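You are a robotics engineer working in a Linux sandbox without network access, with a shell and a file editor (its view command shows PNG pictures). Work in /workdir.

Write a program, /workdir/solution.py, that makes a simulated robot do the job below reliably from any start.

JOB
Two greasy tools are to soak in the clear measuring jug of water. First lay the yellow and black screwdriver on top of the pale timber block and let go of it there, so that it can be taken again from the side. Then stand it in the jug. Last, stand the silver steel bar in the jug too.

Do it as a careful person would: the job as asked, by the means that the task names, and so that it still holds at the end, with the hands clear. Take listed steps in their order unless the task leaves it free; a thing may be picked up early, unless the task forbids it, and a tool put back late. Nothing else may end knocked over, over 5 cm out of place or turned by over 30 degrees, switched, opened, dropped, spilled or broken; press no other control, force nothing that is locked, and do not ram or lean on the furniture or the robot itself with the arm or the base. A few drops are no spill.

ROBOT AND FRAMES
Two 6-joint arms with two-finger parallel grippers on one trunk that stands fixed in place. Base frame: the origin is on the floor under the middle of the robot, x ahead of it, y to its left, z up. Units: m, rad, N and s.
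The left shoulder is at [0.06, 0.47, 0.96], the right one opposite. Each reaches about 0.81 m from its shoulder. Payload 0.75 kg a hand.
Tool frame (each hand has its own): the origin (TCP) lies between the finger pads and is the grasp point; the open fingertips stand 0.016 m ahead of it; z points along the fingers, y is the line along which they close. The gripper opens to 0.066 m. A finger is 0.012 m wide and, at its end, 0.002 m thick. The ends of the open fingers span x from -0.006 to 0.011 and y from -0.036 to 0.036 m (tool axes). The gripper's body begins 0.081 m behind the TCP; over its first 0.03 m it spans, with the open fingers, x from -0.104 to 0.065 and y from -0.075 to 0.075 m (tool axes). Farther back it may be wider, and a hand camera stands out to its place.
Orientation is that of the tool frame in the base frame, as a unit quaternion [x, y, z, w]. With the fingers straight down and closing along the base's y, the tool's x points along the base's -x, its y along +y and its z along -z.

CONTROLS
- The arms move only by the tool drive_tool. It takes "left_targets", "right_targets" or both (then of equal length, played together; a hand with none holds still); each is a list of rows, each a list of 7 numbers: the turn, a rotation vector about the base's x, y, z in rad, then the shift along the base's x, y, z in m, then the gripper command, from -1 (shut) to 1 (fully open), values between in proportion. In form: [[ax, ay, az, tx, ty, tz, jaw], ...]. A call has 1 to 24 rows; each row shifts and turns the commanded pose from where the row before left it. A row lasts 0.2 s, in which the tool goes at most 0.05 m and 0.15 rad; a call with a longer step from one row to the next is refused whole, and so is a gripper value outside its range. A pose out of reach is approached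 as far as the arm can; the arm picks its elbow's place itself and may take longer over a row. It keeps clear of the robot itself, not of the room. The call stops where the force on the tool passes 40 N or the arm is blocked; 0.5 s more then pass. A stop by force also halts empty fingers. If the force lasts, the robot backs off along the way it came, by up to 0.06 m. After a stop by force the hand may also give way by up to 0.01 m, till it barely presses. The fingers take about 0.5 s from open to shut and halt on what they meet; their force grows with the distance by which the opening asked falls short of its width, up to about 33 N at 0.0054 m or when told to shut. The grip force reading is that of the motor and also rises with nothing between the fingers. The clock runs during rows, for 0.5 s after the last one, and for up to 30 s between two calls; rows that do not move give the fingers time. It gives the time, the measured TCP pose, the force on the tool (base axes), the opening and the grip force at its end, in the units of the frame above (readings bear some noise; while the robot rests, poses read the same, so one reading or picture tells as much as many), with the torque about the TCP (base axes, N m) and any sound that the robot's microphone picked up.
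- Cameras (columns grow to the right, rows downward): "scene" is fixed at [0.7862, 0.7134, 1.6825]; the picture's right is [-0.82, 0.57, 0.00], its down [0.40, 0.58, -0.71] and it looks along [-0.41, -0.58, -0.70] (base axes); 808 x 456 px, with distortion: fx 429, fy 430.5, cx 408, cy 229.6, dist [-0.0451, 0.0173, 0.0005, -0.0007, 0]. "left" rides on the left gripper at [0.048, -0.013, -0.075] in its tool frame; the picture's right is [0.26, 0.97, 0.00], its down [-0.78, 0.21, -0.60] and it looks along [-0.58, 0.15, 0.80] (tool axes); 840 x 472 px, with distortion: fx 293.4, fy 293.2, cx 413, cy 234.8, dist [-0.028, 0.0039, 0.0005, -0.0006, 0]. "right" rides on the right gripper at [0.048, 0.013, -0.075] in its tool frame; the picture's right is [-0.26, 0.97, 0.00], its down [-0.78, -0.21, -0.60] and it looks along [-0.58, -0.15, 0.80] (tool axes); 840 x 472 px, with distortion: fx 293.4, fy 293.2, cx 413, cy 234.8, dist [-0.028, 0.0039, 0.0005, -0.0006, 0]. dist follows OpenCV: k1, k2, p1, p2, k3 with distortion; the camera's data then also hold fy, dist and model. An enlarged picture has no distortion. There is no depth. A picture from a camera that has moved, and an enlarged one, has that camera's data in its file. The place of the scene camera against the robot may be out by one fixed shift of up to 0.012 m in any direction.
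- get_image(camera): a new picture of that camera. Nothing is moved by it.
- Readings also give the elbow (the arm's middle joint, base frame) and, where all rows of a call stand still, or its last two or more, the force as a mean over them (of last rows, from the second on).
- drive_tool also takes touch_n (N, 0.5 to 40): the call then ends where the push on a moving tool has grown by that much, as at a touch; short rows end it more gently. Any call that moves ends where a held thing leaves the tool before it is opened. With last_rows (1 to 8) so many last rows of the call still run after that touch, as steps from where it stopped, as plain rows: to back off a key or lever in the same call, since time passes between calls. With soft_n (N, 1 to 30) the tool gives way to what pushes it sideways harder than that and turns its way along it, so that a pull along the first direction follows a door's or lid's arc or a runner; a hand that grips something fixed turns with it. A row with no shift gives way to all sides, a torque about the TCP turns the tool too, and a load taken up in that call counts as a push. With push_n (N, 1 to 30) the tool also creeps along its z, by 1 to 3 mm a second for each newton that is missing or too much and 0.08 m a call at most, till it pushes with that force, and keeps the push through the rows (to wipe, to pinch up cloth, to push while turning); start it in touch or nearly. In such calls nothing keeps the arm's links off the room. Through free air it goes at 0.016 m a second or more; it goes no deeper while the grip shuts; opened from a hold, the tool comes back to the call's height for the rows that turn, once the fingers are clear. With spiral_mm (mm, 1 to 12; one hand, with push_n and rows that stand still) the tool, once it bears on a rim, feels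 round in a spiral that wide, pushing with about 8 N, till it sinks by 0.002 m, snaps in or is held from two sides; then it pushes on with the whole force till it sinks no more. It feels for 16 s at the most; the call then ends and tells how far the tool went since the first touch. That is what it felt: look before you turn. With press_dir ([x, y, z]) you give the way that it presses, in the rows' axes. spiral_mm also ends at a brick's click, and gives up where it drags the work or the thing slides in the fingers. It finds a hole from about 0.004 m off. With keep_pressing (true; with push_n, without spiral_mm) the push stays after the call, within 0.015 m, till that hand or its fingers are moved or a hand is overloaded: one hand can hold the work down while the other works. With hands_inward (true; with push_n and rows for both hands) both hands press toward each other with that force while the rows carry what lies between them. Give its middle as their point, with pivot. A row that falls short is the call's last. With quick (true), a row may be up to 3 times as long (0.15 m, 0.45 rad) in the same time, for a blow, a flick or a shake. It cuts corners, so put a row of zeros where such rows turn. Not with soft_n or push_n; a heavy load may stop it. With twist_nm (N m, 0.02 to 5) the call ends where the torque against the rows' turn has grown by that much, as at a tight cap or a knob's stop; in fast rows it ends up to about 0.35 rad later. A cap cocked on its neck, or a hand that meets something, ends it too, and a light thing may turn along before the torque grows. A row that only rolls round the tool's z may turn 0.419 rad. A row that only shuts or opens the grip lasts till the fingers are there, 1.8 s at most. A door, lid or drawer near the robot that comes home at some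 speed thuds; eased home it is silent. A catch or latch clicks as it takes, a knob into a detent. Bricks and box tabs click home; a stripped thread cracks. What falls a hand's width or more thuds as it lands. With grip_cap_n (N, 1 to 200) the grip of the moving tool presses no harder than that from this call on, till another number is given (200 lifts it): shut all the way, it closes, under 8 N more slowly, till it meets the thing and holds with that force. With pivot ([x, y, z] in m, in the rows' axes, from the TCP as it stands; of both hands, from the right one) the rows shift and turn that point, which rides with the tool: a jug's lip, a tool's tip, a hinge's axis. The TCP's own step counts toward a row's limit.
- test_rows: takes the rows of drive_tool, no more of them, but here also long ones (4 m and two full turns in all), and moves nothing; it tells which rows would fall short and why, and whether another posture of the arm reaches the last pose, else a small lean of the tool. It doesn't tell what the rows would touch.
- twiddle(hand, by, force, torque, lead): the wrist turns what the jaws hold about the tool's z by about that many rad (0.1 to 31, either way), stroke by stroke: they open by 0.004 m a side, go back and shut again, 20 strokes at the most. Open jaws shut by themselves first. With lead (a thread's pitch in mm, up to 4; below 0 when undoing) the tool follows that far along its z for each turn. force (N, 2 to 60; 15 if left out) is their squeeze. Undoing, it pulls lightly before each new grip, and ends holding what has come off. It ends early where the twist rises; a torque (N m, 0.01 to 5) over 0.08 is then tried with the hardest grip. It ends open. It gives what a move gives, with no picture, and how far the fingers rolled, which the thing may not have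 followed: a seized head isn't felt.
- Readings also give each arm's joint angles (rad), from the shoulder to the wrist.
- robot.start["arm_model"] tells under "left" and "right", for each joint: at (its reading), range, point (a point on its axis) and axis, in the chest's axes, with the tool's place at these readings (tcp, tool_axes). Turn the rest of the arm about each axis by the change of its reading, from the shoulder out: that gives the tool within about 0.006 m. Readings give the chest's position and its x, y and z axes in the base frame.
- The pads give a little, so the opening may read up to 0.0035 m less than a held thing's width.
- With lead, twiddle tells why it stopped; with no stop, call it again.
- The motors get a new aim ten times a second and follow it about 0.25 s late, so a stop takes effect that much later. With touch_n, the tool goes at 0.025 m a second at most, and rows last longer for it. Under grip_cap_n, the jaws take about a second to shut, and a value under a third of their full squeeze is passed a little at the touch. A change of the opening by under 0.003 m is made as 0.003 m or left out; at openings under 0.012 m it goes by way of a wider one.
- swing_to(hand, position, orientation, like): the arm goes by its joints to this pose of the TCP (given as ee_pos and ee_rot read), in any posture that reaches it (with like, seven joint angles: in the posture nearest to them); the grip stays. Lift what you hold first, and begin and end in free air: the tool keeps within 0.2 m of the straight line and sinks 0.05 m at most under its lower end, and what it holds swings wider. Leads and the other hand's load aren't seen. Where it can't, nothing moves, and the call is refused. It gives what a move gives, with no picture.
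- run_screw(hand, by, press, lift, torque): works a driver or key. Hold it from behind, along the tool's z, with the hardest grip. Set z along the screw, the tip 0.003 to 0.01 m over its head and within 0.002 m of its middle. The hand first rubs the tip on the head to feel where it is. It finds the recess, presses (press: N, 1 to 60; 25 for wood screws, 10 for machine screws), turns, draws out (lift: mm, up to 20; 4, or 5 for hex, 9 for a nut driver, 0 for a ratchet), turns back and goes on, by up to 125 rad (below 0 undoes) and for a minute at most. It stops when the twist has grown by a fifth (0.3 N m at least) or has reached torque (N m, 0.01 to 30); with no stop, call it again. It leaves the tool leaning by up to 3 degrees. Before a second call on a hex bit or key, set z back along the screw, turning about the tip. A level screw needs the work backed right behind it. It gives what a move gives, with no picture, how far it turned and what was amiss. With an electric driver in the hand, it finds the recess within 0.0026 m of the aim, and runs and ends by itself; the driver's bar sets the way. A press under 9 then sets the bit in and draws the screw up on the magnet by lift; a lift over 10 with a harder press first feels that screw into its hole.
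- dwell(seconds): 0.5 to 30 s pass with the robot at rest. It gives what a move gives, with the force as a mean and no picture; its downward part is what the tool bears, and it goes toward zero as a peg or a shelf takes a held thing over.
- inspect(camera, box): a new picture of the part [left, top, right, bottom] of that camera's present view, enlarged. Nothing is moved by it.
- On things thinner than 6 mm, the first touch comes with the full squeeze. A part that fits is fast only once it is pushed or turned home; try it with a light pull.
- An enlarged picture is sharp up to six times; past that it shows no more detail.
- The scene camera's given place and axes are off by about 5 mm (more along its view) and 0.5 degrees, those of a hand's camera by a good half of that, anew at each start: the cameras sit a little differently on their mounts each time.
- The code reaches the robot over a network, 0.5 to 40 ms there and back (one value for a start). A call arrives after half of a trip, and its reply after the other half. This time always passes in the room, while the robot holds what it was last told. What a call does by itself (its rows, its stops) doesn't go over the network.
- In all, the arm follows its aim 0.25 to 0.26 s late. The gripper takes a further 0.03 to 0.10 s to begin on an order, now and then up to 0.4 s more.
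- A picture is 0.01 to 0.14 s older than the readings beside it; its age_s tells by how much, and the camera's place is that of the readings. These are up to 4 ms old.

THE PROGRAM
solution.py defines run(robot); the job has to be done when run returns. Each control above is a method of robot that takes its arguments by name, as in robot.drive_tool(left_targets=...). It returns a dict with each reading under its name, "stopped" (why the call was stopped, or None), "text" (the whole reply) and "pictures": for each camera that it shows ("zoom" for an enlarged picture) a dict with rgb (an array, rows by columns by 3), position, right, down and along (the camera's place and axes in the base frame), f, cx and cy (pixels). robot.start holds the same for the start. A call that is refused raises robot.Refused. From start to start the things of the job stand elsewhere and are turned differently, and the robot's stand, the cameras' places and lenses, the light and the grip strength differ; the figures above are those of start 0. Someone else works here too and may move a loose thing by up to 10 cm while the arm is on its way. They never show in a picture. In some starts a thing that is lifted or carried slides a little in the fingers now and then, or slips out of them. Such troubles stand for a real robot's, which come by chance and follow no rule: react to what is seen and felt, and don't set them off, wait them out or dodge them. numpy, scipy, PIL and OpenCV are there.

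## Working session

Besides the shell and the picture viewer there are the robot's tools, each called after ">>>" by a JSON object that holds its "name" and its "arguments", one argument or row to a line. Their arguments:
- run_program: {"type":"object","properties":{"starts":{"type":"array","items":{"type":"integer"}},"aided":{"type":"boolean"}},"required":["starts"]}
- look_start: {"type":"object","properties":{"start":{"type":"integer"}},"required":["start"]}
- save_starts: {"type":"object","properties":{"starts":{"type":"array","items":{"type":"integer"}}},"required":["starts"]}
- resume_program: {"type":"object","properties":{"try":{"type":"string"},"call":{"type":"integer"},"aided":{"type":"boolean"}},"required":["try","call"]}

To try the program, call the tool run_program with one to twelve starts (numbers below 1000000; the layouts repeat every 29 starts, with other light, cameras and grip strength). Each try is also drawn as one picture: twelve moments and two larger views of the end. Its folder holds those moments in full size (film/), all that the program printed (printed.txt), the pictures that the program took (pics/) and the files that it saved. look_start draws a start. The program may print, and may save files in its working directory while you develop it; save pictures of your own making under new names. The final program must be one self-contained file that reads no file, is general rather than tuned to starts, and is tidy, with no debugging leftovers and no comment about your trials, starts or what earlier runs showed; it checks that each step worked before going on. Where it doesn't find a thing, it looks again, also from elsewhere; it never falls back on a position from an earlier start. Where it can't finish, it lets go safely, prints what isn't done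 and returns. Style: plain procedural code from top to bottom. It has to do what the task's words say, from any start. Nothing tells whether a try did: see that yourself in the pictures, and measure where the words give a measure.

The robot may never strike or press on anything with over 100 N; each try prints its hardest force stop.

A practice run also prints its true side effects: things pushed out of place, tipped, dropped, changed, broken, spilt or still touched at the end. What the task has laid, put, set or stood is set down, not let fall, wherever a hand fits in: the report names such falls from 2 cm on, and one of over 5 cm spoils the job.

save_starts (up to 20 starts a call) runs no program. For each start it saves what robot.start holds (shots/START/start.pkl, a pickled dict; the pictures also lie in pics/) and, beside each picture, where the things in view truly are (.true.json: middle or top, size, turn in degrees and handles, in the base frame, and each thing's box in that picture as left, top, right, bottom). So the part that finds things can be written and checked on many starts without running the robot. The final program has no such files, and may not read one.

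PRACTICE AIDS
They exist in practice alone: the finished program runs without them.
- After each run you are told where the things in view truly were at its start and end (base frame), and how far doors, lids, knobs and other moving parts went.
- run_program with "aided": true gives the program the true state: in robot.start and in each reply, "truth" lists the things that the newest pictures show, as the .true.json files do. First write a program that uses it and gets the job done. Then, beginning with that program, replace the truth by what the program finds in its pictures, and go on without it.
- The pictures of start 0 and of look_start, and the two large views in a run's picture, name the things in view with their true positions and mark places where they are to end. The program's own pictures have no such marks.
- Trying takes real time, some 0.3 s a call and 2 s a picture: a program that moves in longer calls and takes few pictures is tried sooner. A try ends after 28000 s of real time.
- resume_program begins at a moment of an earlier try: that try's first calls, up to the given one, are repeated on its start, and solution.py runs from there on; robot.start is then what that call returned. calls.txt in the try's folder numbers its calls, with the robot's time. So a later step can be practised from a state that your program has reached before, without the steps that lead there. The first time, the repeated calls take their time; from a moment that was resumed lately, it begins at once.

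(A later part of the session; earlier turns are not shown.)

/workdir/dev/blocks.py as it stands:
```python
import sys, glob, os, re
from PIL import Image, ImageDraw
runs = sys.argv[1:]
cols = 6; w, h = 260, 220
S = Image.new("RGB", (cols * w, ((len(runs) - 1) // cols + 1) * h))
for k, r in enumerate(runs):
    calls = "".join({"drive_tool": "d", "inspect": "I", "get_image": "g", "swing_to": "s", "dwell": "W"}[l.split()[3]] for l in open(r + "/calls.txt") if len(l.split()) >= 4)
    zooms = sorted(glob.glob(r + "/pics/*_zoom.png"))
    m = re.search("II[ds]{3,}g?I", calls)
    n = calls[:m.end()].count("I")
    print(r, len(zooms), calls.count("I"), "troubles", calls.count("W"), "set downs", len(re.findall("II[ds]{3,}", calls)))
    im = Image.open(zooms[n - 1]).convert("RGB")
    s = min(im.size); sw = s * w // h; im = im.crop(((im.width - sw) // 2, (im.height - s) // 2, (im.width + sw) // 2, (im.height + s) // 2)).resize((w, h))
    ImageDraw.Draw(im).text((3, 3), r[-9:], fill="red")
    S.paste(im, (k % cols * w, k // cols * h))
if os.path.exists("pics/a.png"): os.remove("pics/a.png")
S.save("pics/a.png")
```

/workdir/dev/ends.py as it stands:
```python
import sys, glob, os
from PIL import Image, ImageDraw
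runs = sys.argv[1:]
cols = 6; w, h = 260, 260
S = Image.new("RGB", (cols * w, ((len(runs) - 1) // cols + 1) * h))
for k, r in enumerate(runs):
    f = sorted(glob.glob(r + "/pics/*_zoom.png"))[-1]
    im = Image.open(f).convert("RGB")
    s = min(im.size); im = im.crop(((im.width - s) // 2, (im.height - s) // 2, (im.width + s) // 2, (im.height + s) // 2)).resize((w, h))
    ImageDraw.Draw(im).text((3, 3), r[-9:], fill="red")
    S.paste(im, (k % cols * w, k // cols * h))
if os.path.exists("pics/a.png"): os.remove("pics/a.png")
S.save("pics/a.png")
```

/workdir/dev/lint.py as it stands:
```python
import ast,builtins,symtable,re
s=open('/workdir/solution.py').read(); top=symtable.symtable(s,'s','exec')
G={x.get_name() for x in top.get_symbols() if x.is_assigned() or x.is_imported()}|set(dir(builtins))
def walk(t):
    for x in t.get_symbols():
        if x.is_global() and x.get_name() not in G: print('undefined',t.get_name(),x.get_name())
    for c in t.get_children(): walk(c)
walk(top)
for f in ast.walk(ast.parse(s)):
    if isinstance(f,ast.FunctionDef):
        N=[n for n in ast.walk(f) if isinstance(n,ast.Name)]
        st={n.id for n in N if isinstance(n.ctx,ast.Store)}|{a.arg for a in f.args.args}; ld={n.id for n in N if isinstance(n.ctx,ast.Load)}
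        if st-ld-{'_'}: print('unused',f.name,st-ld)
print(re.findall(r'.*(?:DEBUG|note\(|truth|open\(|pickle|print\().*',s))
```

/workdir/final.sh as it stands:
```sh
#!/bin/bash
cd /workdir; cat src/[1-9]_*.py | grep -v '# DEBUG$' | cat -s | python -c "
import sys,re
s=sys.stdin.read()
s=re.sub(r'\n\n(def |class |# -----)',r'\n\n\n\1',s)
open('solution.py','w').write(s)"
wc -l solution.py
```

>>> {"name": "run_program", "arguments": {
  "starts": [1004,1006,1008,1010],
  "aided": true
}}

```text
start 1004: the program ran to its end; ended at 167 s after 86 calls; force stops 0; side effects: none; picture: runs/032_start1004/film.png
truly, at the start (base frame, m): cross screwdriver middle [0.484, 0.278, 0.875], turned 155.0 degrees; small pale timber block middle [0.439, 0.005, 0.92], turned 2.0 degrees; measuring jug middle [0.688, -0.129, 0.932], turned 125.0 degrees; extension bar middle [0.477, -0.288, 0.869], turned 14.0 degrees
truly, at the end (base frame, m): cross screwdriver middle [0.411, 0.023, 0.995], turned 11.0 degrees; small pale timber block middle [0.439, 0.005, 0.92], turned 2.0 degrees; measuring jug middle [0.688, -0.129, 0.932], turned 125.0 degrees; extension bar middle [0.477, -0.288, 0.869], turned 14.0 degrees
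truly, parts that move: conveyor start button slides from 0 (shut) to 4 (open) mm: -0 at the start, -0 to -0 on the way, -0 at the end; conveyor stop button slides from 0 (shut) to 4 (open) mm: -0 at the start, -0 to -0 on the way, -0 at the end; jog button slides from 0 (shut) to 4 (open) mm: -0 at the start, -0 to -0 on the way, -0 at the end; counter zero button slides from 0 (shut) to 4 (open) mm: -0 at the start, -0 to -0 on the way, -0 at the end; line main switch turns from 0 (shut) to 90 (open) degrees: 90 at the start, 90 to 90 on the way, 90 at the end; speed dial turns from 0 (shut) to 100 (open) degrees: 50 at the start, 50 to 50 on the way, 50 at the end; conveyor emergency stop slides from 0 (shut) to 8 (open) mm: 0 at the start, 0 to 0 on the way, 0 at the end; loading table right drawer slides from 0 (shut) to 340 (open) mm: 0 at the start, 0 to 0 on the way, 0 at the end
Trying again: test failure.
Trying again: test failure 2.
Not done: laying the screwdriver on the block, standing the screwdriver in the jug, standing the bar in the jug (test failure 2).
Trying again: test failure 2.
Trying again: test failure 2.

start 1006: the program ran to its end; ended at 294 s after 140 calls; force stops 0; side effects: none; picture: runs/032_start1006/film.png
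truly, at the start (base frame, m): cross screwdriver middle [0.337, 0.388, 0.875], turned 28.0 degrees; small pale timber block middle [0.395, 0.063, 0.92], turned 175.0 degrees; measuring jug middle [0.535, -0.129, 0.932], turned 136.0 degrees; extension bar middle [0.28, -0.275, 0.869], turned -101.0 degrees; conveyor start button middle [0.582, 0.27, 0.929], slid to -0.0 (shut 0.0, open 0.004); conveyor stop button middle [0.582, 0.228, 0.929], slid to -0.0 (shut 0.0, open 0.004)
truly, at the end (base frame, m): cross screwdriver middle [0.535, -0.138, 0.95], turned 19.0 degrees; small pale timber block middle [0.395, 0.063, 0.92], turned 175.0 degrees; measuring jug middle [0.535, -0.129, 0.932], turned 136.0 degrees; extension bar middle [0.28, -0.275, 0.869], turned -101.0 degrees
truly, parts that move: conveyor start button slides from 0 (shut) to 4 (open) mm: -0 at the start, -0 to -0 on the way, -0 at the end; conveyor stop button slides from 0 (shut) to 4 (open) mm: -0 at the start, -0 to -0 on the way, -0 at the end; jog button slides from 0 (shut) to 4 (open) mm: -0 at the start, -0 to -0 on the way, -0 at the end; counter zero button slides from 0 (shut) to 4 (open) mm: -0 at the start, -0 to -0 on the way, -0 at the end; line main switch turns from 0 (shut) to 90 (open) degrees: 90 at the start, 90 to 90 on the way, 90 at the end; speed dial turns from 0 (shut) to 100 (open) degrees: 50 at the start, 50 to 50 on the way, 50 at the end; conveyor emergency stop slides from 0 (shut) to 8 (open) mm: 0 at the start, 0 to 0 on the way, 0 at the end; loading table right drawer slides from 0 (shut) to 340 (open) mm: 0 at the start, 0 to 0 on the way, 0 at the end
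Trying again: the screwdriver is no longer where it was.
Trying again: test failure.
Trying again: test failure 2.
Not done: standing the screwdriver in the jug, standing the bar in the jug (test failure 2).
Trying again: test failure 2.
Trying again: test failure 2.

start 1008: the program ran to its end; ended at 365 s after 175 calls; force stops 0; side effects: none; picture: runs/032_start1008/film.png
truly, at the start (base frame, m): cross screwdriver middle [0.414, 0.396, 0.875], turned 79.0 degrees; small pale timber block middle [0.346, 0.089, 0.92], turned 72.0 degrees; measuring jug middle [0.569, -0.042, 0.932], turned -18.0 degrees; extension bar middle [0.297, -0.241, 0.869], turned -122.0 degrees; counter zero button middle [0.532, 0.194, 0.929], slid to -0.0 (shut 0.0, open 0.004); jog button middle [0.532, 0.236, 0.929], slid to -0.0 (shut 0.0, open 0.004); line main switch middle [0.538, 0.142, 0.932], turned to 90.0 degrees (shut 0.0, open 90.0); conveyor stop button middle [0.532, 0.278, 0.929], slid to -0.0 (shut 0.0, open 0.004); conveyor start button middle [0.532, 0.32, 0.929], slid to -0.0 (shut 0.0, open 0.004); speed dial middle [0.617, 0.21, 0.933], turned to 50.0 degrees (shut 0.0, open 100.0); conveyor emergency stop middle [0.63, 0.142, 0.951], slid to 0.0 (shut 0.0, open 0.008)
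truly, at the end (base frame, m): cross screwdriver middle [0.569, -0.064, 0.963], turned 126.0 degrees; small pale timber block middle [0.346, 0.089, 0.92], turned 72.0 degrees; measuring jug middle [0.569, -0.042, 0.932], turned -17.0 degrees; extension bar middle [0.533, -0.036, 0.934], turned 11.0 degrees; conveyor start button middle [0.532, 0.32, 0.929], slid to -0.0 (shut 0.0, open 0.004); conveyor stop button middle [0.532, 0.278, 0.929], slid to -0.0 (shut 0.0, open 0.004); jog button middle [0.532, 0.236, 0.929], slid to -0.0 (shut 0.0, open 0.004)
truly, parts that move: counter zero button slides from 0 (shut) to 4 (open) mm: -0 at the start, -0 to -0 on the way, -0 at the end; jog button slides from 0 (shut) to 4 (open) mm: -0 at the start, -0 to -0 on the way, -0 at the end; line main switch turns from 0 (shut) to 90 (open) degrees: 90 at the start, 90 to 90 on the way, 90 at the end; conveyor stop button slides from 0 (shut) to 4 (open) mm: -0 at the start, -0 to -0 on the way, -0 at the end; conveyor start button slides from 0 (shut) to 4 (open) mm: -0 at the start, -0 to -0 on the way, -0 at the end; speed dial turns from 0 (shut) to 100 (open) degrees: 50 at the start, 50 to 50 on the way, 50 at the end; conveyor emergency stop slides from 0 (shut) to 8 (open) mm: 0 at the start, 0 to 0 on the way, 0 at the end; loading table right drawer slides from 0 (shut) to 340 (open) mm: 0 at the start, 0 to 0 on the way, 0 at the end
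Trying again: the screwdriver is no longer where it was.
Trying again: test failure.
Trying again: test failure 2.
Not done: standing the bar in the jug (test failure 2).
Trying again: test failure 2.
Trying again: test failure 2.

start 1010: the program ran to its end; ended at 255 s after 123 calls; force stops 0; side effects: none; picture: runs/032_start1010/film.png
truly, at the start (base frame, m): cross screwdriver middle [0.381, 0.33, 0.875], turned -5.0 degrees; small pale timber block middle [0.343, 0.135, 0.92], turned 101.0 degrees; measuring jug middle [0.589, -0.036, 0.932], turned -156.0 degrees; extension bar middle [0.465, -0.256, 0.869], turned 4.0 degrees; line main switch middle [0.538, 0.142, 0.932], turned to 90.0 degrees (shut 0.0, open 90.0); counter zero button middle [0.532, 0.194, 0.929], slid to -0.0 (shut 0.0, open 0.004); jog button middle [0.532, 0.236, 0.929], slid to -0.0 (shut 0.0, open 0.004); conveyor stop button middle [0.532, 0.278, 0.929], slid to -0.0 (shut 0.0, open 0.004); conveyor start button middle [0.532, 0.32, 0.929], slid to -0.0 (shut 0.0, open 0.004); conveyor emergency stop middle [0.63, 0.142, 0.951], slid to 0.0 (shut 0.0, open 0.008)
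truly, at the end (base frame, m): cross screwdriver middle [0.454, -0.128, 0.875], turned -2.0 degrees; small pale timber block middle [0.343, 0.135, 0.92], turned 101.0 degrees; measuring jug middle [0.589, -0.036, 0.932], turned -156.0 degrees; extension bar middle [0.465, -0.256, 0.869], turned 4.0 degrees; conveyor start button middle [0.532, 0.32, 0.929], slid to -0.0 (shut 0.0, open 0.004); conveyor stop button middle [0.532, 0.278, 0.929], slid to -0.0 (shut 0.0, open 0.004); jog button middle [0.532, 0.236, 0.929], slid to -0.0 (shut 0.0, open 0.004)
truly, parts that move: line main switch turns from 0 (shut) to 90 (open) degrees: 90 at the start, 90 to 90 on the way, 90 at the end; counter zero button slides from 0 (shut) to 4 (open) mm: -0 at the start, -0 to -0 on the way, -0 at the end; jog button slides from 0 (shut) to 4 (open) mm: -0 at the start, -0 to -0 on the way, -0 at the end; conveyor stop button slides from 0 (shut) to 4 (open) mm: -0 at the start, -0 to -0 on the way, -0 at the end; conveyor start button slides from 0 (shut) to 4 (open) mm: -0 at the start, -0 to -0 on the way, -0 at the end; conveyor emergency stop slides from 0 (shut) to 8 (open) mm: 0 at the start, 0 to 0 on the way, 0 at the end; speed dial turns from 0 (shut) to 100 (open) degrees: 50 at the start, 50 to 50 on the way, 50 at the end; loading table right drawer slides from 0 (shut) to 340 (open) mm: 0 at the start, 0 to 0 on the way, 0 at the end
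Trying again: test failure.
Trying again: test failure 2.
Not done: standing the screwdriver in the jug, standing the bar in the jug (test failure 2).
```

```bash
cd /workdir && ./final.sh && python dev/lint.py && md5sum solution.py && cp solution.py keep/final_033.py && cp -r src keep/src_033 && diff keep/final_027.py solution.py; df -h /workdir | tail -1
```

```text
1763 solution.py
['                print("Trying again: %s." % trouble)', '            print("Not done: %s (%s)." % (", ".join(left[0] for left in steps[k:]), trouble))', '        print("Not done: clearing the hands (%s)." % trouble)']
f1640a8a8f51fe7407954642485451a6  solution.py
1712a1713
>                 print("Trying again: %s." % trouble)
/dev/vda        252G  8.3G   73G  11% /
```

>>> {"name": "run_program", "arguments": {
  "starts": [1024,1025,1026,1027,1028,1029,1030,1031,1032,1033,1034,1035]
}}

```text
start 1024: the program ran to its end; ended at 318 s after 147 calls; force stops 0; side effects: none; picture: runs/033_start1024/film.png
truly, at the start (base frame, m): cross screwdriver middle [0.33, 0.314, 0.875], turned 73.0 degrees; small pale timber block middle [0.263, -0.022, 0.92], turned -93.0 degrees; measuring jug middle [0.441, -0.048, 0.932], turned 92.0 degrees; extension bar middle [0.414, -0.328, 0.869], turned -53.0 degrees; line main switch middle [0.538, 0.042, 0.932], turned to 90.0 degrees (shut 0.0, open 90.0); conveyor start button middle [0.532, 0.22, 0.929], slid to -0.0 (shut 0.0, open 0.004); counter zero button middle [0.532, 0.094, 0.929], slid to -0.0 (shut 0.0, open 0.004)
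truly, at the end (base frame, m): cross screwdriver middle [0.464, -0.08, 0.964], turned 135.0 degrees; small pale timber block middle [0.263, -0.022, 0.92], turned -93.0 degrees; measuring jug middle [0.442, -0.048, 0.932], turned 92.0 degrees; extension bar middle [0.466, -0.047, 0.938], turned -170.0 degrees
truly, parts that move: line main switch turns from 0 (shut) to 90 (open) degrees: 90 at the start, 90 to 90 on the way, 90 at the end; conveyor start button slides from 0 (shut) to 4 (open) mm: -0 at the start, -0 to -0 on the way, -0 at the end; counter zero button slides from 0 (shut) to 4 (open) mm: -0 at the start, -0 to -0 on the way, -0 at the end; syringe plunger slides from 0 (shut) to 66 (open) mm: -0 at the start, -0 to -0 on the way, -0 at the end; conveyor stop button slides from 0 (shut) to 4 (open) mm: -0 at the start, -0 to -0 on the way, -0 at the end; jog button slides from 0 (shut) to 4 (open) mm: -0 at the start, -0 to -0 on the way, -0 at the end; speed dial turns from 0 (shut) to 100 (open) degrees: 50 at the start, 50 to 50 on the way, 50 at the end; conveyor emergency stop slides from 0 (shut) to 8 (open) mm: 0 at the start, 0 to 0 on the way, 0 at the end

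start 1025: the program ran to its end; ended at 336 s after 151 calls; force stops 0; side effects: none; picture: runs/033_start1025/film.png
truly, at the start (base frame, m): cross screwdriver middle [0.515, 0.32, 0.875], turned -92.0 degrees; small pale timber block middle [0.338, 0.052, 0.92], turned 95.0 degrees; measuring jug middle [0.564, -0.128, 0.932], turned 6.0 degrees; extension bar middle [0.541, -0.265, 0.869], turned 21.0 degrees; counter zero button middle [0.582, 0.144, 0.929], slid to -0.0 (shut 0.0, open 0.004); line main switch middle [0.588, 0.092, 0.932], turned to 90.0 degrees (shut 0.0, open 90.0); jog button middle [0.582, 0.186, 0.929], slid to -0.0 (shut 0.0, open 0.004); conveyor stop button middle [0.582, 0.228, 0.929], slid to -0.0 (shut 0.0, open 0.004); conveyor start button middle [0.582, 0.27, 0.929], slid to -0.0 (shut 0.0, open 0.004)
truly, at the end (base frame, m): cross screwdriver middle [0.549, -0.135, 0.954], turned 35.0 degrees; small pale timber block middle [0.338, 0.052, 0.92], turned 95.0 degrees; measuring jug middle [0.564, -0.128, 0.932], turned 6.0 degrees; extension bar middle [0.562, -0.121, 0.929], turned 138.0 degrees
truly, parts that move: counter zero button slides from 0 (shut) to 4 (open) mm: -0 at the start, -0 to -0 on the way, -0 at the end; line main switch turns from 0 (shut) to 90 (open) degrees: 90 at the start, 90 to 90 on the way, 90 at the end; jog button slides from 0 (shut) to 4 (open) mm: -0 at the start, -0 to -0 on the way, -0 at the end; conveyor stop button slides from 0 (shut) to 4 (open) mm: -0 at the start, -0 to -0 on the way, -0 at the end; conveyor start button slides from 0 (shut) to 4 (open) mm: -0 at the start, -0 to -0 on the way, -0 at the end; speed dial turns from 0 (shut) to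 100 (open) degrees: 50 at the start, 50 to 50 on the way, 50 at the end; loading table right drawer slides from 0 (shut) to 340 (open) mm: 0 at the start, 0 to 0 on the way, 0 at the end; conveyor emergency stop slides from 0 (shut) to 8 (open) mm: 0 at the start, 0 to 0 on the way, 0 at the end

start 1026: the program ran to its end; ended at 415 s after 200 calls; force stops 0; side effects: none; picture: runs/033_start1026/film.png
truly, at the start (base frame, m): cross screwdriver middle [0.37, 0.417, 0.875], turned -113.0 degrees; small pale timber block middle [0.31, 0.194, 0.92], turned -21.0 degrees; measuring jug middle [0.495, -0.029, 0.932], turned -155.0 degrees; extension bar middle [0.35, -0.254, 0.869], turned -27.0 degrees; jog button middle [0.532, 0.236, 0.929], slid to -0.0 (shut 0.0, open 0.004); counter zero button middle [0.532, 0.194, 0.929], slid to -0.0 (shut 0.0, open 0.004); conveyor stop button middle [0.532, 0.278, 0.929], slid to -0.0 (shut 0.0, open 0.004); conveyor start button middle [0.532, 0.32, 0.929], slid to -0.0 (shut 0.0, open 0.004); line main switch middle [0.538, 0.142, 0.932], turned to 90.0 degrees (shut 0.0, open 90.0); speed dial middle [0.617, 0.21, 0.933], turned to 50.0 degrees (shut 0.0, open 100.0)
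truly, at the end (base frame, m): cross screwdriver middle [0.51, -0.028, 0.954], turned 49.0 degrees; small pale timber block middle [0.31, 0.194, 0.92], turned -21.0 degrees; measuring jug middle [0.495, -0.029, 0.932], turned -155.0 degrees; extension bar middle [0.524, -0.01, 0.931], turned 145.0 degrees; conveyor start button middle [0.532, 0.32, 0.929], slid to -0.0 (shut 0.0, open 0.004); conveyor stop button middle [0.532, 0.278, 0.929], slid to -0.0 (shut 0.0, open 0.004); jog button middle [0.532, 0.236, 0.929], slid to -0.0 (shut 0.0, open 0.004)
truly, parts that move: jog button slides from 0 (shut) to 4 (open) mm: -0 at the start, -0 to -0 on the way, -0 at the end; counter zero button slides from 0 (shut) to 4 (open) mm: -0 at the start, -0 to -0 on the way, -0 at the end; conveyor stop button slides from 0 (shut) to 4 (open) mm: -0 at the start, -0 to -0 on the way, -0 at the end; conveyor start button slides from 0 (shut) to 4 (open) mm: -0 at the start, -0 to -0 on the way, -0 at the end; line main switch turns from 0 (shut) to 90 (open) degrees: 90 at the start, 90 to 90 on the way, 90 at the end; speed dial turns from 0 (shut) to 100 (open) degrees: 50 at the start, 50 to 50 on the way, 50 at the end; conveyor emergency stop slides from 0 (shut) to 8 (open) mm: 0 at the start, 0 to 0 on the way, 0 at the end; syringe plunger slides from 0 (shut) to 66 (open) mm: -0 at the start, -0 to -0 on the way, -0 at the end
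Trying again: the bar slipped out of the fingers.
Trying again: the bar slipped out of the fingers.

start 1027: the program ran to its end; ended at 384 s after 181 calls; force stops 0; side effects: none; picture: runs/033_start1027/film.png
truly, at the start (base frame, m): cross screwdriver middle [0.349, 0.323, 0.875], turned 139.0 degrees; small pale timber block middle [0.341, 0.027, 0.92], turned -116.0 degrees; measuring jug middle [0.551, -0.038, 0.932], turned 69.0 degrees; extension bar middle [0.407, -0.244, 0.869], turned -160.0 degrees; conveyor start button middle [0.532, 0.27, 0.929], slid to -0.0 (shut 0.0, open 0.004); conveyor stop button middle [0.532, 0.228, 0.929], slid to -0.0 (shut 0.0, open 0.004); jog button middle [0.532, 0.186, 0.929], slid to -0.0 (shut 0.0, open 0.004); syringe plunger middle [0.63, 0.572, 0.876], slid to -0.0 (shut 0.0, open 0.066)
truly, at the end (base frame, m): cross screwdriver middle [0.543, -0.059, 0.952], turned 63.0 degrees; small pale timber block middle [0.341, 0.027, 0.92], turned -116.0 degrees; measuring jug middle [0.551, -0.038, 0.932], turned 69.0 degrees; extension bar middle [0.548, -0.035, 0.93], turned -23.0 degrees; conveyor start button middle [0.532, 0.27, 0.929], slid to -0.0 (shut 0.0, open 0.004); conveyor stop button middle [0.532, 0.228, 0.929], slid to -0.0 (shut 0.0, open 0.004)
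truly, parts that move: conveyor start button slides from 0 (shut) to 4 (open) mm: -0 at the start, -0 to -0 on the way, -0 at the end; conveyor stop button slides from 0 (shut) to 4 (open) mm: -0 at the start, -0 to -0 on the way, -0 at the end; jog button slides from 0 (shut) to 4 (open) mm: -0 at the start, -0 to -0 on the way, -0 at the end; syringe plunger slides from 0 (shut) to 66 (open) mm: -0 at the start, -0 to -0 on the way, -0 at the end; counter zero button slides from 0 (shut) to 4 (open) mm: -0 at the start, -0 to -0 on the way, -0 at the end; line main switch turns from 0 (shut) to 90 (open) degrees: 90 at the start, 90 to 90 on the way, 90 at the end; speed dial turns from 0 (shut) to 100 (open) degrees: 50 at the start, 50 to 50 on the way, 50 at the end; conveyor emergency stop slides from 0 (shut) to 8 (open) mm: 0 at the start, 0 to 0 on the way, 0 at the end

start 1028: the program ran to its end; ended at 355 s after 160 calls; force stops 0; side effects: none; picture: runs/033_start1028/film.png
truly, at the start (base frame, m): cross screwdriver middle [0.269, 0.242, 0.875], turned 85.0 degrees; small pale timber block middle [0.332, -0.013, 0.92], turned -98.0 degrees; measuring jug middle [0.557, -0.115, 0.932], turned -98.0 degrees; extension bar middle [0.28, -0.246, 0.869], turned 142.0 degrees; conveyor start button middle [0.532, 0.27, 0.929], slid to -0.0 (shut 0.0, open 0.004); conveyor stop button middle [0.532, 0.228, 0.929], slid to -0.0 (shut 0.0, open 0.004); line main switch middle [0.538, 0.092, 0.932], turned to 90.0 degrees (shut 0.0, open 90.0)
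truly, at the end (base frame, m): cross screwdriver middle [0.564, -0.097, 0.954], turned 168.0 degrees; small pale timber block middle [0.332, -0.013, 0.92], turned -98.0 degrees; measuring jug middle [0.557, -0.115, 0.932], turned -98.0 degrees; extension bar middle [0.531, -0.117, 0.937], turned -17.0 degrees; conveyor start button middle [0.532, 0.27, 0.929], slid to -0.0 (shut 0.0, open 0.004); syringe plunger middle [0.63, 0.571, 0.876], slid to -0.0 (shut 0.0, open 0.066); conveyor stop button middle [0.532, 0.228, 0.929], slid to -0.0 (shut 0.0, open 0.004); syringe plunger middle [0.633, 0.603, 0.876], slid to -0.0 (shut 0.0, open 0.066); syringe middle [0.651, 0.571, 0.875], turned -98.0 degrees
truly, parts that move: conveyor start button slides from 0 (shut) to 4 (open) mm: -0 at the start, -0 to -0 on the way, -0 at the end; conveyor stop button slides from 0 (shut) to 4 (open) mm: -0 at the start, -0 to -0 on the way, -0 at the end; line main switch turns from 0 (shut) to 90 (open) degrees: 90 at the start, 90 to 90 on the way, 90 at the end; syringe plunger slides from 0 (shut) to 66 (open) mm: -0 at the start, -0 to -0 on the way, -0 at the end; jog button slides from 0 (shut) to 4 (open) mm: -0 at the start, -0 to -0 on the way, -0 at the end; counter zero button slides from 0 (shut) to 4 (open) mm: -0 at the start, -0 to -0 on the way, -0 at the end; speed dial turns from 0 (shut) to 100 (open) degrees: 50 at the start, 50 to 50 on the way, 50 at the end; conveyor emergency stop slides from 0 (shut) to 8 (open) mm: 0 at the start, 0 to 0 on the way, 0 at the end
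Trying again: the screwdriver is no longer where it was.

start 1029: the program ran to its end; ended at 433 s after 187 calls; force stops 0; side effects: none; picture: runs/033_start1029/film.png
truly, at the start (base frame, m): cross screwdriver middle [0.391, 0.403, 0.875], turned -65.0 degrees; small pale timber block middle [0.355, 0.101, 0.92], turned -176.0 degrees; measuring jug middle [0.583, -0.095, 0.932], turned 29.0 degrees; extension bar middle [0.327, -0.217, 0.869], turned -153.0 degrees; counter zero button middle [0.532, 0.144, 0.929], slid to -0.0 (shut 0.0, open 0.004); jog button middle [0.532, 0.186, 0.929], slid to -0.0 (shut 0.0, open 0.004); line main switch middle [0.538, 0.092, 0.932], turned to 90.0 degrees (shut 0.0, open 90.0); conveyor stop button middle [0.532, 0.228, 0.929], slid to -0.0 (shut 0.0, open 0.004); conveyor start button middle [0.532, 0.27, 0.929], slid to -0.0 (shut 0.0, open 0.004); speed dial middle [0.617, 0.16, 0.933], turned to 50.0 degrees (shut 0.0, open 100.0); conveyor emergency stop middle [0.63, 0.092, 0.951], slid to 0.0 (shut 0.0, open 0.008)
truly, at the end (base frame, m): cross screwdriver middle [0.568, -0.113, 0.95], turned 98.0 degrees; small pale timber block middle [0.355, 0.101, 0.92], turned -176.0 degrees; measuring jug middle [0.583, -0.095, 0.932], turned 29.0 degrees; extension bar middle [0.581, -0.104, 0.93], turned 115.0 degrees; conveyor start button middle [0.532, 0.27, 0.929], slid to -0.0 (shut 0.0, open 0.004); conveyor stop button middle [0.532, 0.228, 0.929], slid to -0.0 (shut 0.0, open 0.004)
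truly, parts that move: counter zero button slides from 0 (shut) to 4 (open) mm: -0 at the start, -0 to -0 on the way, -0 at the end; jog button slides from 0 (shut) to 4 (open) mm: -0 at the start, -0 to -0 on the way, -0 at the end; line main switch turns from 0 (shut) to 90 (open) degrees: 90 at the start, 90 to 90 on the way, 90 at the end; conveyor stop button slides from 0 (shut) to 4 (open) mm: -0 at the start, -0 to -0 on the way, -0 at the end; conveyor start button slides from 0 (shut) to 4 (open) mm: -0 at the start, -0 to -0 on the way, -0 at the end; speed dial turns from 0 (shut) to 100 (open) degrees: 50 at the start, 50 to 50 on the way, 50 at the end; conveyor emergency stop slides from 0 (shut) to 8 (open) mm: 0 at the start, 0 to 0 on the way, 0 at the end; syringe plunger slides from 0 (shut) to 66 (open) mm: -0 at the start, -0 to -0 on the way, -0 at the end

start 1030: the program ran to its end; ended at 400 s after 183 calls; force stops 0; side effects: none; picture: runs/033_start1030/film.png
truly, at the start (base frame, m): cross screwdriver middle [0.271, 0.434, 0.875], turned 140.0 degrees; small pale timber block middle [0.307, 0.2, 0.92], turned 169.0 degrees; measuring jug middle [0.434, 0.007, 0.932], turned -19.0 degrees; extension bar middle [0.265, -0.118, 0.869], turned -168.0 degrees; conveyor stop button middle [0.532, 0.328, 0.929], slid to -0.0 (shut 0.0, open 0.004); jog button middle [0.532, 0.286, 0.929], slid to -0.0 (shut 0.0, open 0.004); conveyor start button middle [0.532, 0.37, 0.929], slid to -0.0 (shut 0.0, open 0.004); counter zero button middle [0.532, 0.244, 0.929], slid to -0.0 (shut 0.0, open 0.004); line main switch middle [0.538, 0.192, 0.932], turned to 90.0 degrees (shut 0.0, open 90.0); speed dial middle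 [0.617, 0.26, 0.933], turned to 50.0 degrees (shut 0.0, open 100.0)
truly, at the end (base frame, m): cross screwdriver middle [0.413, 0.012, 0.953], turned 26.0 degrees; small pale timber block middle [0.307, 0.2, 0.92], turned 169.0 degrees; measuring jug middle [0.434, 0.007, 0.932], turned -19.0 degrees; extension bar middle [0.442, 0.014, 0.931], turned 108.0 degrees; conveyor start button middle [0.532, 0.37, 0.929], slid to -0.0 (shut 0.0, open 0.004); conveyor stop button middle [0.532, 0.328, 0.929], slid to -0.0 (shut 0.0, open 0.004); jog button middle [0.532, 0.286, 0.929], slid to -0.0 (shut 0.0, open 0.004); counter zero button middle [0.532, 0.244, 0.929], slid to -0.0 (shut 0.0, open 0.004)
truly, parts that move: conveyor stop button slides from 0 (shut) to 4 (open) mm: -0 at the start, -0 to -0 on the way, -0 at the end; jog button slides from 0 (shut) to 4 (open) mm: -0 at the start, -0 to -0 on the way, -0 at the end; conveyor start button slides from 0 (shut) to 4 (open) mm: -0 at the start, -0 to -0 on the way, -0 at the end; counter zero button slides from 0 (shut) to 4 (open) mm: -0 at the start, -0 to -0 on the way, -0 at the end; line main switch turns from 0 (shut) to 90 (open) degrees: 90 at the start, 90 to 90 on the way, 90 at the end; speed dial turns from 0 (shut) to 100 (open) degrees: 50 at the start, 50 to 50 on the way, 50 at the end; conveyor emergency stop slides from 0 (shut) to 8 (open) mm: 0 at the start, 0 to 0 on the way, 0 at the end; syringe plunger slides from 0 (shut) to 66 (open) mm: -0 at the start, -0 to -0 on the way, -0 at the end

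start 1031: the program ran to its end; ended at 299 s after 142 calls; force stops 0; side effects: none; picture: runs/033_start1031/film.png
truly, at the start (base frame, m): cross screwdriver middle [0.243, 0.448, 0.875], turned -98.0 degrees; small pale timber block middle [0.334, 0.088, 0.92], turned -103.0 degrees; measuring jug middle [0.538, -0.027, 0.932], turned -53.0 degrees; extension bar middle [0.36, -0.272, 0.869], turned -67.0 degrees; counter zero button middle [0.532, 0.144, 0.929], slid to -0.0 (shut 0.0, open 0.004); jog button middle [0.532, 0.186, 0.929], slid to -0.0 (shut 0.0, open 0.004); line main switch middle [0.538, 0.092, 0.932], turned to 90.0 degrees (shut 0.0, open 90.0); conveyor stop button middle [0.532, 0.228, 0.929], slid to -0.0 (shut 0.0, open 0.004); conveyor start button middle [0.532, 0.27, 0.929], slid to -0.0 (shut 0.0, open 0.004)
truly, at the end (base frame, m): cross screwdriver middle [0.55, -0.029, 0.964], turned 148.0 degrees; small pale timber block middle [0.334, 0.088, 0.92], turned -103.0 degrees; measuring jug middle [0.538, -0.027, 0.932], turned -53.0 degrees; extension bar middle [0.531, 0.002, 0.936], turned -109.0 degrees; conveyor start button middle [0.532, 0.27, 0.929], slid to -0.0 (shut 0.0, open 0.004); syringe plunger middle [0.63, 0.572, 0.876], slid to -0.0 (shut 0.0, open 0.066); syringe plunger middle [0.633, 0.603, 0.876], slid to -0.0 (shut 0.0, open 0.066)
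truly, parts that move: counter zero button slides from 0 (shut) to 4 (open) mm: -0 at the start, -0 to -0 on the way, -0 at the end; jog button slides from 0 (shut) to 4 (open) mm: -0 at the start, -0 to -0 on the way, -0 at the end; line main switch turns from 0 (shut) to 90 (open) degrees: 90 at the start, 90 to 90 on the way, 90 at the end; conveyor stop button slides from 0 (shut) to 4 (open) mm: -0 at the start, -0 to -0 on the way, -0 at the end; conveyor start button slides from 0 (shut) to 4 (open) mm: -0 at the start, -0 to -0 on the way, -0 at the end; speed dial turns from 0 (shut) to 100 (open) degrees: 50 at the start, 50 to 50 on the way, 50 at the end; syringe plunger slides from 0 (shut) to 66 (open) mm: -0 at the start, -0 to -0 on the way, -0 at the end; conveyor emergency stop slides from 0 (shut) to 8 (open) mm: 0 at the start, 0 to 0 on the way, 0 at the end

start 1032: the program ran to its end; ended at 328 s after 153 calls; force stops 1, the hardest at 40 N; side effects: none; picture: runs/033_start1032/film.png
truly, at the start (base frame, m): cross screwdriver middle [0.433, 0.217, 0.875], turned -43.0 degrees; small pale timber block middle [0.356, -0.028, 0.92], turned -73.0 degrees; measuring jug middle [0.656, -0.118, 0.932], turned 52.0 degrees; extension bar middle [0.392, -0.293, 0.869], turned 12.0 degrees; conveyor start button middle [0.582, 0.27, 0.929], slid to -0.0 (shut 0.0, open 0.004)
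truly, at the end (base frame, m): cross screwdriver middle [0.63, -0.137, 0.952], turned -33.0 degrees; small pale timber block middle [0.356, -0.028, 0.92], turned -73.0 degrees; measuring jug middle [0.656, -0.118, 0.932], turned 52.0 degrees; extension bar middle [0.645, -0.127, 0.927], turned -35.0 degrees; conveyor start button middle [0.582, 0.27, 0.929], slid to -0.0 (shut 0.0, open 0.004)
truly, parts that move: conveyor start button slides from 0 (shut) to 4 (open) mm: -0 at the start, -0 to -0 on the way, -0 at the end; conveyor stop button slides from 0 (shut) to 4 (open) mm: -0 at the start, -0 to -0 on the way, -0 at the end; jog button slides from 0 (shut) to 4 (open) mm: -0 at the start, -0 to -0 on the way, -0 at the end; counter zero button slides from 0 (shut) to 4 (open) mm: -0 at the start, -0 to -0 on the way, -0 at the end; line main switch turns from 0 (shut) to 90 (open) degrees: 90 at the start, 90 to 90 on the way, 90 at the end; speed dial turns from 0 (shut) to 100 (open) degrees: 50 at the start, 50 to 50 on the way, 50 at the end; conveyor emergency stop slides from 0 (shut) to 8 (open) mm: 0 at the start, 0 to 0 on the way, 0 at the end; loading table right drawer slides from 0 (shut) to 340 (open) mm: 0 at the start, 0 to 0 on the way, 0 at the end

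start 1033: the program ran to its end; ended at 335 s after 146 calls; force stops 0; side effects: none; picture: runs/033_start1033/film.png
truly, at the start (base frame, m): cross screwdriver middle [0.484, 0.278, 0.875], turned 155.0 degrees; small pale timber block middle [0.439, 0.005, 0.92], turned 2.0 degrees; measuring jug middle [0.688, -0.129, 0.932], turned 125.0 degrees; extension bar middle [0.477, -0.288, 0.869], turned 14.0 degrees
truly, at the end (base frame, m): cross screwdriver middle [0.686, -0.154, 0.951], turned 115.0 degrees; small pale timber block middle [0.439, 0.005, 0.92], turned 2.0 degrees; measuring jug middle [0.688, -0.129, 0.932], turned 125.0 degrees; extension bar middle [0.696, -0.111, 0.937], turned -52.0 degrees
truly, parts that move: conveyor start button slides from 0 (shut) to 4 (open) mm: -0 at the start, -0 to -0 on the way, -0 at the end; conveyor stop button slides from 0 (shut) to 4 (open) mm: -0 at the start, -0 to -0 on the way, -0 at the end; jog button slides from 0 (shut) to 4 (open) mm: -0 at the start, -0 to -0 on the way, -0 at the end; counter zero button slides from 0 (shut) to 4 (open) mm: -0 at the start, -0 to -0 on the way, -0 at the end; line main switch turns from 0 (shut) to 90 (open) degrees: 90 at the start, 90 to 90 on the way, 90 at the end; speed dial turns from 0 (shut) to 100 (open) degrees: 50 at the start, 50 to 50 on the way, 50 at the end; conveyor emergency stop slides from 0 (shut) to 8 (open) mm: 0 at the start, 0 to 0 on the way, 0 at the end; loading table right drawer slides from 0 (shut) to 340 (open) mm: 0 at the start, 0 to 0 on the way, 0 at the end

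start 1034: the program ran to its end; ended at 401 s after 180 calls; force stops 0; side effects: none; picture: runs/033_start1034/film.png
truly, at the start (base frame, m): cross screwdriver middle [0.46, 0.407, 0.875], turned 98.0 degrees; small pale timber block middle [0.321, 0.047, 0.92], turned -95.0 degrees; measuring jug middle [0.619, -0.084, 0.932], turned -11.0 degrees; extension bar middle [0.388, -0.181, 0.869], turned -164.0 degrees; line main switch middle [0.538, 0.142, 0.932], turned to 90.0 degrees (shut 0.0, open 90.0); counter zero button middle [0.532, 0.194, 0.929], slid to -0.0 (shut 0.0, open 0.004); jog button middle [0.532, 0.236, 0.929], slid to -0.0 (shut 0.0, open 0.004); conveyor stop button middle [0.532, 0.278, 0.929], slid to -0.0 (shut 0.0, open 0.004); conveyor start button middle [0.532, 0.32, 0.929], slid to -0.0 (shut 0.0, open 0.004); conveyor emergency stop middle [0.63, 0.142, 0.951], slid to 0.0 (shut 0.0, open 0.008)
truly, at the end (base frame, m): cross screwdriver middle [0.594, -0.069, 0.95], turned 3.0 degrees; small pale timber block middle [0.321, 0.047, 0.92], turned -95.0 degrees; measuring jug middle [0.619, -0.084, 0.932], turned -11.0 degrees; extension bar middle [0.617, -0.076, 0.929], turned -86.0 degrees; conveyor start button middle [0.532, 0.32, 0.929], slid to -0.0 (shut 0.0, open 0.004); conveyor stop button middle [0.532, 0.278, 0.929], slid to -0.0 (shut 0.0, open 0.004); jog button middle [0.532, 0.236, 0.929], slid to -0.0 (shut 0.0, open 0.004)
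truly, parts that move: line main switch turns from 0 (shut) to 90 (open) degrees: 90 at the start, 90 to 90 on the way, 90 at the end; counter zero button slides from 0 (shut) to 4 (open) mm: -0 at the start, -0 to -0 on the way, -0 at the end; jog button slides from 0 (shut) to 4 (open) mm: -0 at the start, -0 to -0 on the way, -0 at the end; conveyor stop button slides from 0 (shut) to 4 (open) mm: -0 at the start, -0 to -0 on the way, -0 at the end; conveyor start button slides from 0 (shut) to 4 (open) mm: -0 at the start, -0 to -0 on the way, -0 at the end; conveyor emergency stop slides from 0 (shut) to 8 (open) mm: 0 at the start, 0 to 0 on the way, 0 at the end; speed dial turns from 0 (shut) to 100 (open) degrees: 50 at the start, 50 to 50 on the way, 50 at the end; loading table right drawer slides from 0 (shut) to 340 (open) mm: 0 at the start, 0 to 0 on the way, 0 at the end

start 1035: the program ran to its end; ended at 318 s after 151 calls; force stops 0; side effects: none; picture: runs/033_start1035/film.png
truly, at the start (base frame, m): cross screwdriver middle [0.337, 0.388, 0.875], turned 28.0 degrees; small pale timber block middle [0.395, 0.063, 0.92], turned 175.0 degrees; measuring jug middle [0.535, -0.129, 0.932], turned 136.0 degrees; extension bar middle [0.28, -0.275, 0.869], turned -101.0 degrees; counter zero button middle [0.582, 0.144, 0.929], slid to -0.0 (shut 0.0, open 0.004); line main switch middle [0.588, 0.092, 0.932], turned to 90.0 degrees (shut 0.0, open 90.0); jog button middle [0.582, 0.186, 0.929], slid to -0.0 (shut 0.0, open 0.004); conveyor stop button middle [0.582, 0.228, 0.929], slid to -0.0 (shut 0.0, open 0.004); conveyor start button middle [0.582, 0.27, 0.929], slid to -0.0 (shut 0.0, open 0.004)
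truly, at the end (base frame, m): cross screwdriver middle [0.547, -0.147, 0.954], turned 37.0 degrees; small pale timber block middle [0.395, 0.063, 0.92], turned 175.0 degrees; measuring jug middle [0.536, -0.129, 0.932], turned 136.0 degrees; extension bar middle [0.56, -0.131, 0.93], turned 133.0 degrees
truly, parts that move: counter zero button slides from 0 (shut) to 4 (open) mm: -0 at the start, -0 to -0 on the way, -0 at the end; line main switch turns from 0 (shut) to 90 (open) degrees: 90 at the start, 90 to 90 on the way, 90 at the end; jog button slides from 0 (shut) to 4 (open) mm: -0 at the start, -0 to -0 on the way, -0 at the end; conveyor stop button slides from 0 (shut) to 4 (open) mm: -0 at the start, -0 to -0 on the way, -0 at the end; conveyor start button slides from 0 (shut) to 4 (open) mm: -0 at the start, -0 to -0 on the way, -0 at the end; speed dial turns from 0 (shut) to 100 (open) degrees: 50 at the start, 50 to 50 on the way, 50 at the end; conveyor emergency stop slides from 0 (shut) to 8 (open) mm: 0 at the start, 0 to 0 on the way, 0 at the end; loading table right drawer slides from 0 (shut) to 340 (open) mm: 0 at the start, 0 to 0 on the way, 0 at the end
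```

```bash
cd /workdir && grep -B6 -A4 swing runs/033_start1032/calls.txt | tail -14; python dev/blocks.py runs/033_* | awk '{print $1,$5,$8}' | xargs; cp pics/a.png pics/b.png; python dev/ends.py runs/033_*; python - <<'E'
from PIL import Image
a,b=Image.open('/workdir/pics/a.png'),Image.open('/workdir/pics/b.png')
S=Image.new("RGB",(a.width,a.height+b.height)); S.paste(b,(0,0)); S.paste(a,(0,b.height))
import os; os.remove('/workdir/pics/a.png'); S.save('/workdir/pics/a.png')
E
```

```text
7 13.7 s drive_tool
--
117 255.6 s drive_tool
118 255.6 s get_image
119 257.3 s drive_tool
120 257.3 s get_image
121 259.1 s drive_tool
122 259.9 s drive_tool
123 260.6 s swing_to
124 261.4 s swing_to
125 262.5 s drive_tool
126 265.0 s drive_tool
127 270.4 s drive_tool
128 270.4 s get_image
runs/033_start1024 0 3 runs/033_start1025 0 3 runs/033_start1026 2 3 runs/033_start1027 0 4 runs/033_start1028 1 3 runs/033_start1029 0 4 runs/033_start1030 0 4 runs/033_start1031 0 3 runs/033_start1032 0 3 runs/033_start1033 0 3 runs/033_start1034 0 4 runs/033_start1035 0 3
```

View /workdir/pics/a.png

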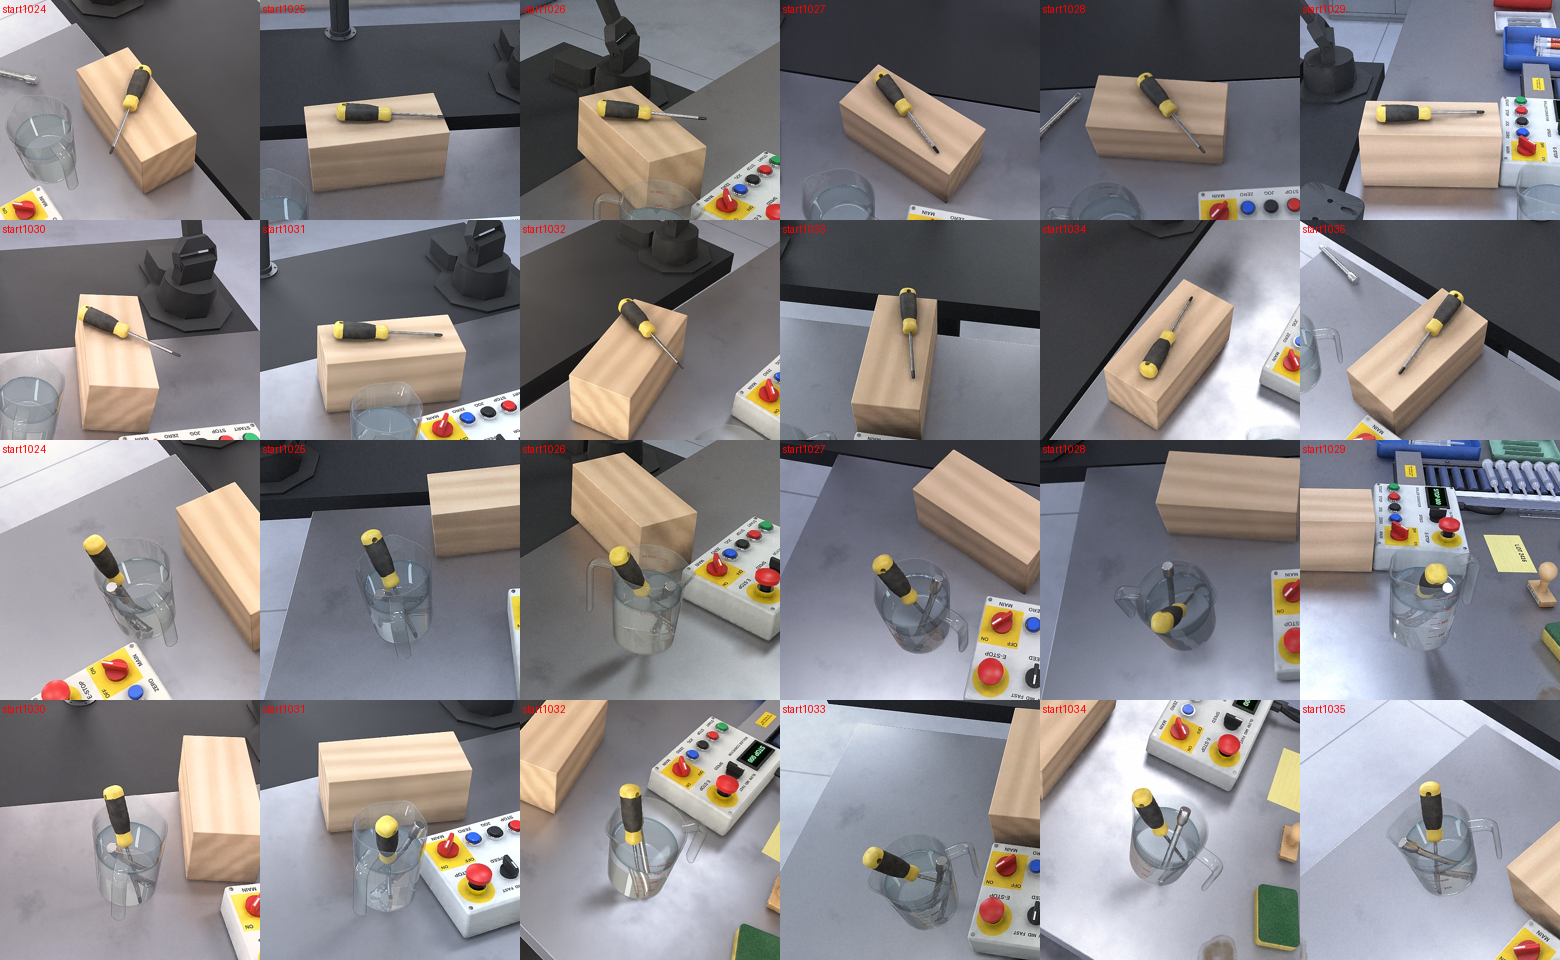

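```bash
cd /workdir && cat > solution.py <<'E'
import numpy as np
from scipy.spatial.transform import Rotation
def show(t, r):
    print(t, r["right_ft_force"], r.get("right_mean force"), r["right_ee_pos"], r["right_joint angles"], r["stopped"])
def run(robot):
    s = robot.start
    show("start", s)
    jaw = 2 * 0.034 / 0.066 - 1
    z = Rotation.from_quat(s["right_ee_rot"]).as_matrix()[:, 2]
    for k in range(2):
        show("dwell", robot.dwell(seconds=1))
    robot.get_image(camera="right")
    show("up", robot.drive_tool(right_targets=[[0, 0, 0, *(-0.008 * z + [0, 0, 0.002]), jaw]] * 5 + [[0] * 6 + [jaw]]))
    show("down, 1 cm higher", robot.drive_tool(right_targets=[[0, 0, 0, *(0.008 * z), jaw]] * 5 + [[0] * 6 + [jaw]]))
    for k in range(2):
        show("dwell", robot.dwell(seconds=1))
    robot.get_image(camera="right")
    for k in range(5):
        show("2 mm down", robot.drive_tool(right_targets=[[0, 0, 0, 0, 0, -0.002, jaw]] + [[0] * 6 + [jaw]] * 4))
E
```

```text
(no output)
```

>>> {"name": "resume_program", "arguments": {
  "try": "runs/033_start1032",
  "call": 121
}}

```text
start 1032: the program ran to its end; ended at 276 s after 13 calls; force stops 0; side effects: none; picture: runs/034_start1032/film.png
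truly, at the start (base frame, m): cross screwdriver middle [0.433, 0.217, 0.875], turned -43.0 degrees; small pale timber block middle [0.356, -0.028, 0.92], turned -73.0 degrees; measuring jug middle [0.656, -0.118, 0.932], turned 52.0 degrees; extension bar middle [0.392, -0.293, 0.869], turned 12.0 degrees; conveyor start button middle [0.582, 0.27, 0.929], slid to -0.0 (shut 0.0, open 0.004)
truly, at the end (base frame, m): cross screwdriver middle [0.631, -0.135, 0.952], turned -38.0 degrees; small pale timber block middle [0.356, -0.028, 0.92], turned -73.0 degrees; measuring jug middle [0.656, -0.118, 0.932], turned 52.0 degrees; extension bar middle [0.392, -0.293, 0.869], turned 12.0 degrees
truly, parts that move: conveyor start button slides from 0 (shut) to 4 (open) mm: -0 at the start, -0 to -0 on the way, -0 at the end; conveyor stop button slides from 0 (shut) to 4 (open) mm: -0 at the start, -0 to -0 on the way, -0 at the end; jog button slides from 0 (shut) to 4 (open) mm: -0 at the start, -0 to -0 on the way, -0 at the end; counter zero button slides from 0 (shut) to 4 (open) mm: -0 at the start, -0 to -0 on the way, -0 at the end; line main switch turns from 0 (shut) to 90 (open) degrees: 90 at the start, 90 to 90 on the way, 90 at the end; speed dial turns from 0 (shut) to 100 (open) degrees: 50 at the start, 50 to 50 on the way, 50 at the end; conveyor emergency stop slides from 0 (shut) to 8 (open) mm: 0 at the start, 0 to 0 on the way, 0 at the end; loading table right drawer slides from 0 (shut) to 340 (open) mm: 0 at the start, 0 to 0 on the way, 0 at the end
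start [-21.3, -9.2, 14.3] None [0.3254, -0.2993, 0.8799] [0.749, -0.159, 0.0, 2.546, -0.881, 0.368, 1.22] None
dwell [-19.8, -7.6, 12.3] [-21.13, -8.54, 13.97] [0.3259, -0.2991, 0.8799] [0.747, -0.157, 0.0, 2.546, -0.883, 0.368, 1.22] None
dwell [-18.3, -7.9, 13.3] [-19.15, -8.0, 13.01] [0.3263, -0.2989, 0.8797] [0.747, -0.157, 0.0, 2.545, -0.883, 0.368, 1.22] None
up [3.2, -1.9, -11.7] None [0.3048, -0.3063, 0.9128] [0.792, -0.323, 0.0, 2.539, -0.621, 0.532, 0.963] None
down, 1 cm higher [-11.1, -7.5, 2.7] None [0.3245, -0.2992, 0.8866] [0.75, -0.183, 0.0, 2.534, -0.798, 0.398, 1.126] None
dwell [-9.0, -6.7, 2.8] [-10.09, -6.63, 2.49] [0.3256, -0.2991, 0.8869] [0.747, -0.182, 0.0, 2.532, -0.799, 0.396, 1.126] None
dwell [-10.0, -5.1, 3.4] [-9.14, -5.48, 3.16] [0.326, -0.2988, 0.8873] [0.747, -0.182, 0.0, 2.531, -0.799, 0.394, 1.126] None
2 mm down [-7.4, -1.9, 4.1] [-7.01, -3.5, 4.37] [0.327, -0.2983, 0.8868] [0.745, -0.176, 0.0, 2.531, -0.812, 0.389, 1.136] None
2 mm down [-4.5, -1.8, 5.9] [-4.28, -2.33, 4.87] [0.3281, -0.2975, 0.8853] [0.745, -0.168, 0.0, 2.531, -0.833, 0.382, 1.162] None
2 mm down [-2.8, -2.2, 6.1] [-4.11, -1.42, 5.34] [0.3288, -0.297, 0.8841] [0.745, -0.162, 0.0, 2.531, -0.845, 0.377, 1.175] None
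2 mm down [-0.7, 0.9, 6.4] [-1.27, 1.65, 6.55] [0.3294, -0.296, 0.883] [0.745, -0.157, 0.0, 2.531, -0.867, 0.37, 1.197] None
2 mm down [0.6, 2.7, 6.7] [-0.15, 2.27, 6.69] [0.3305, -0.2966, 0.8814] [0.742, -0.148, 0.0, 2.532, -0.887, 0.363, 1.216] None
```

```bash
cd /workdir && cp keep/final_033.py solution.py
```

```text
(no output)
```

```bash
cd /workdir && md5sum solution.py
```

```text
f1640a8a8f51fe7407954642485451a6  solution.py
```

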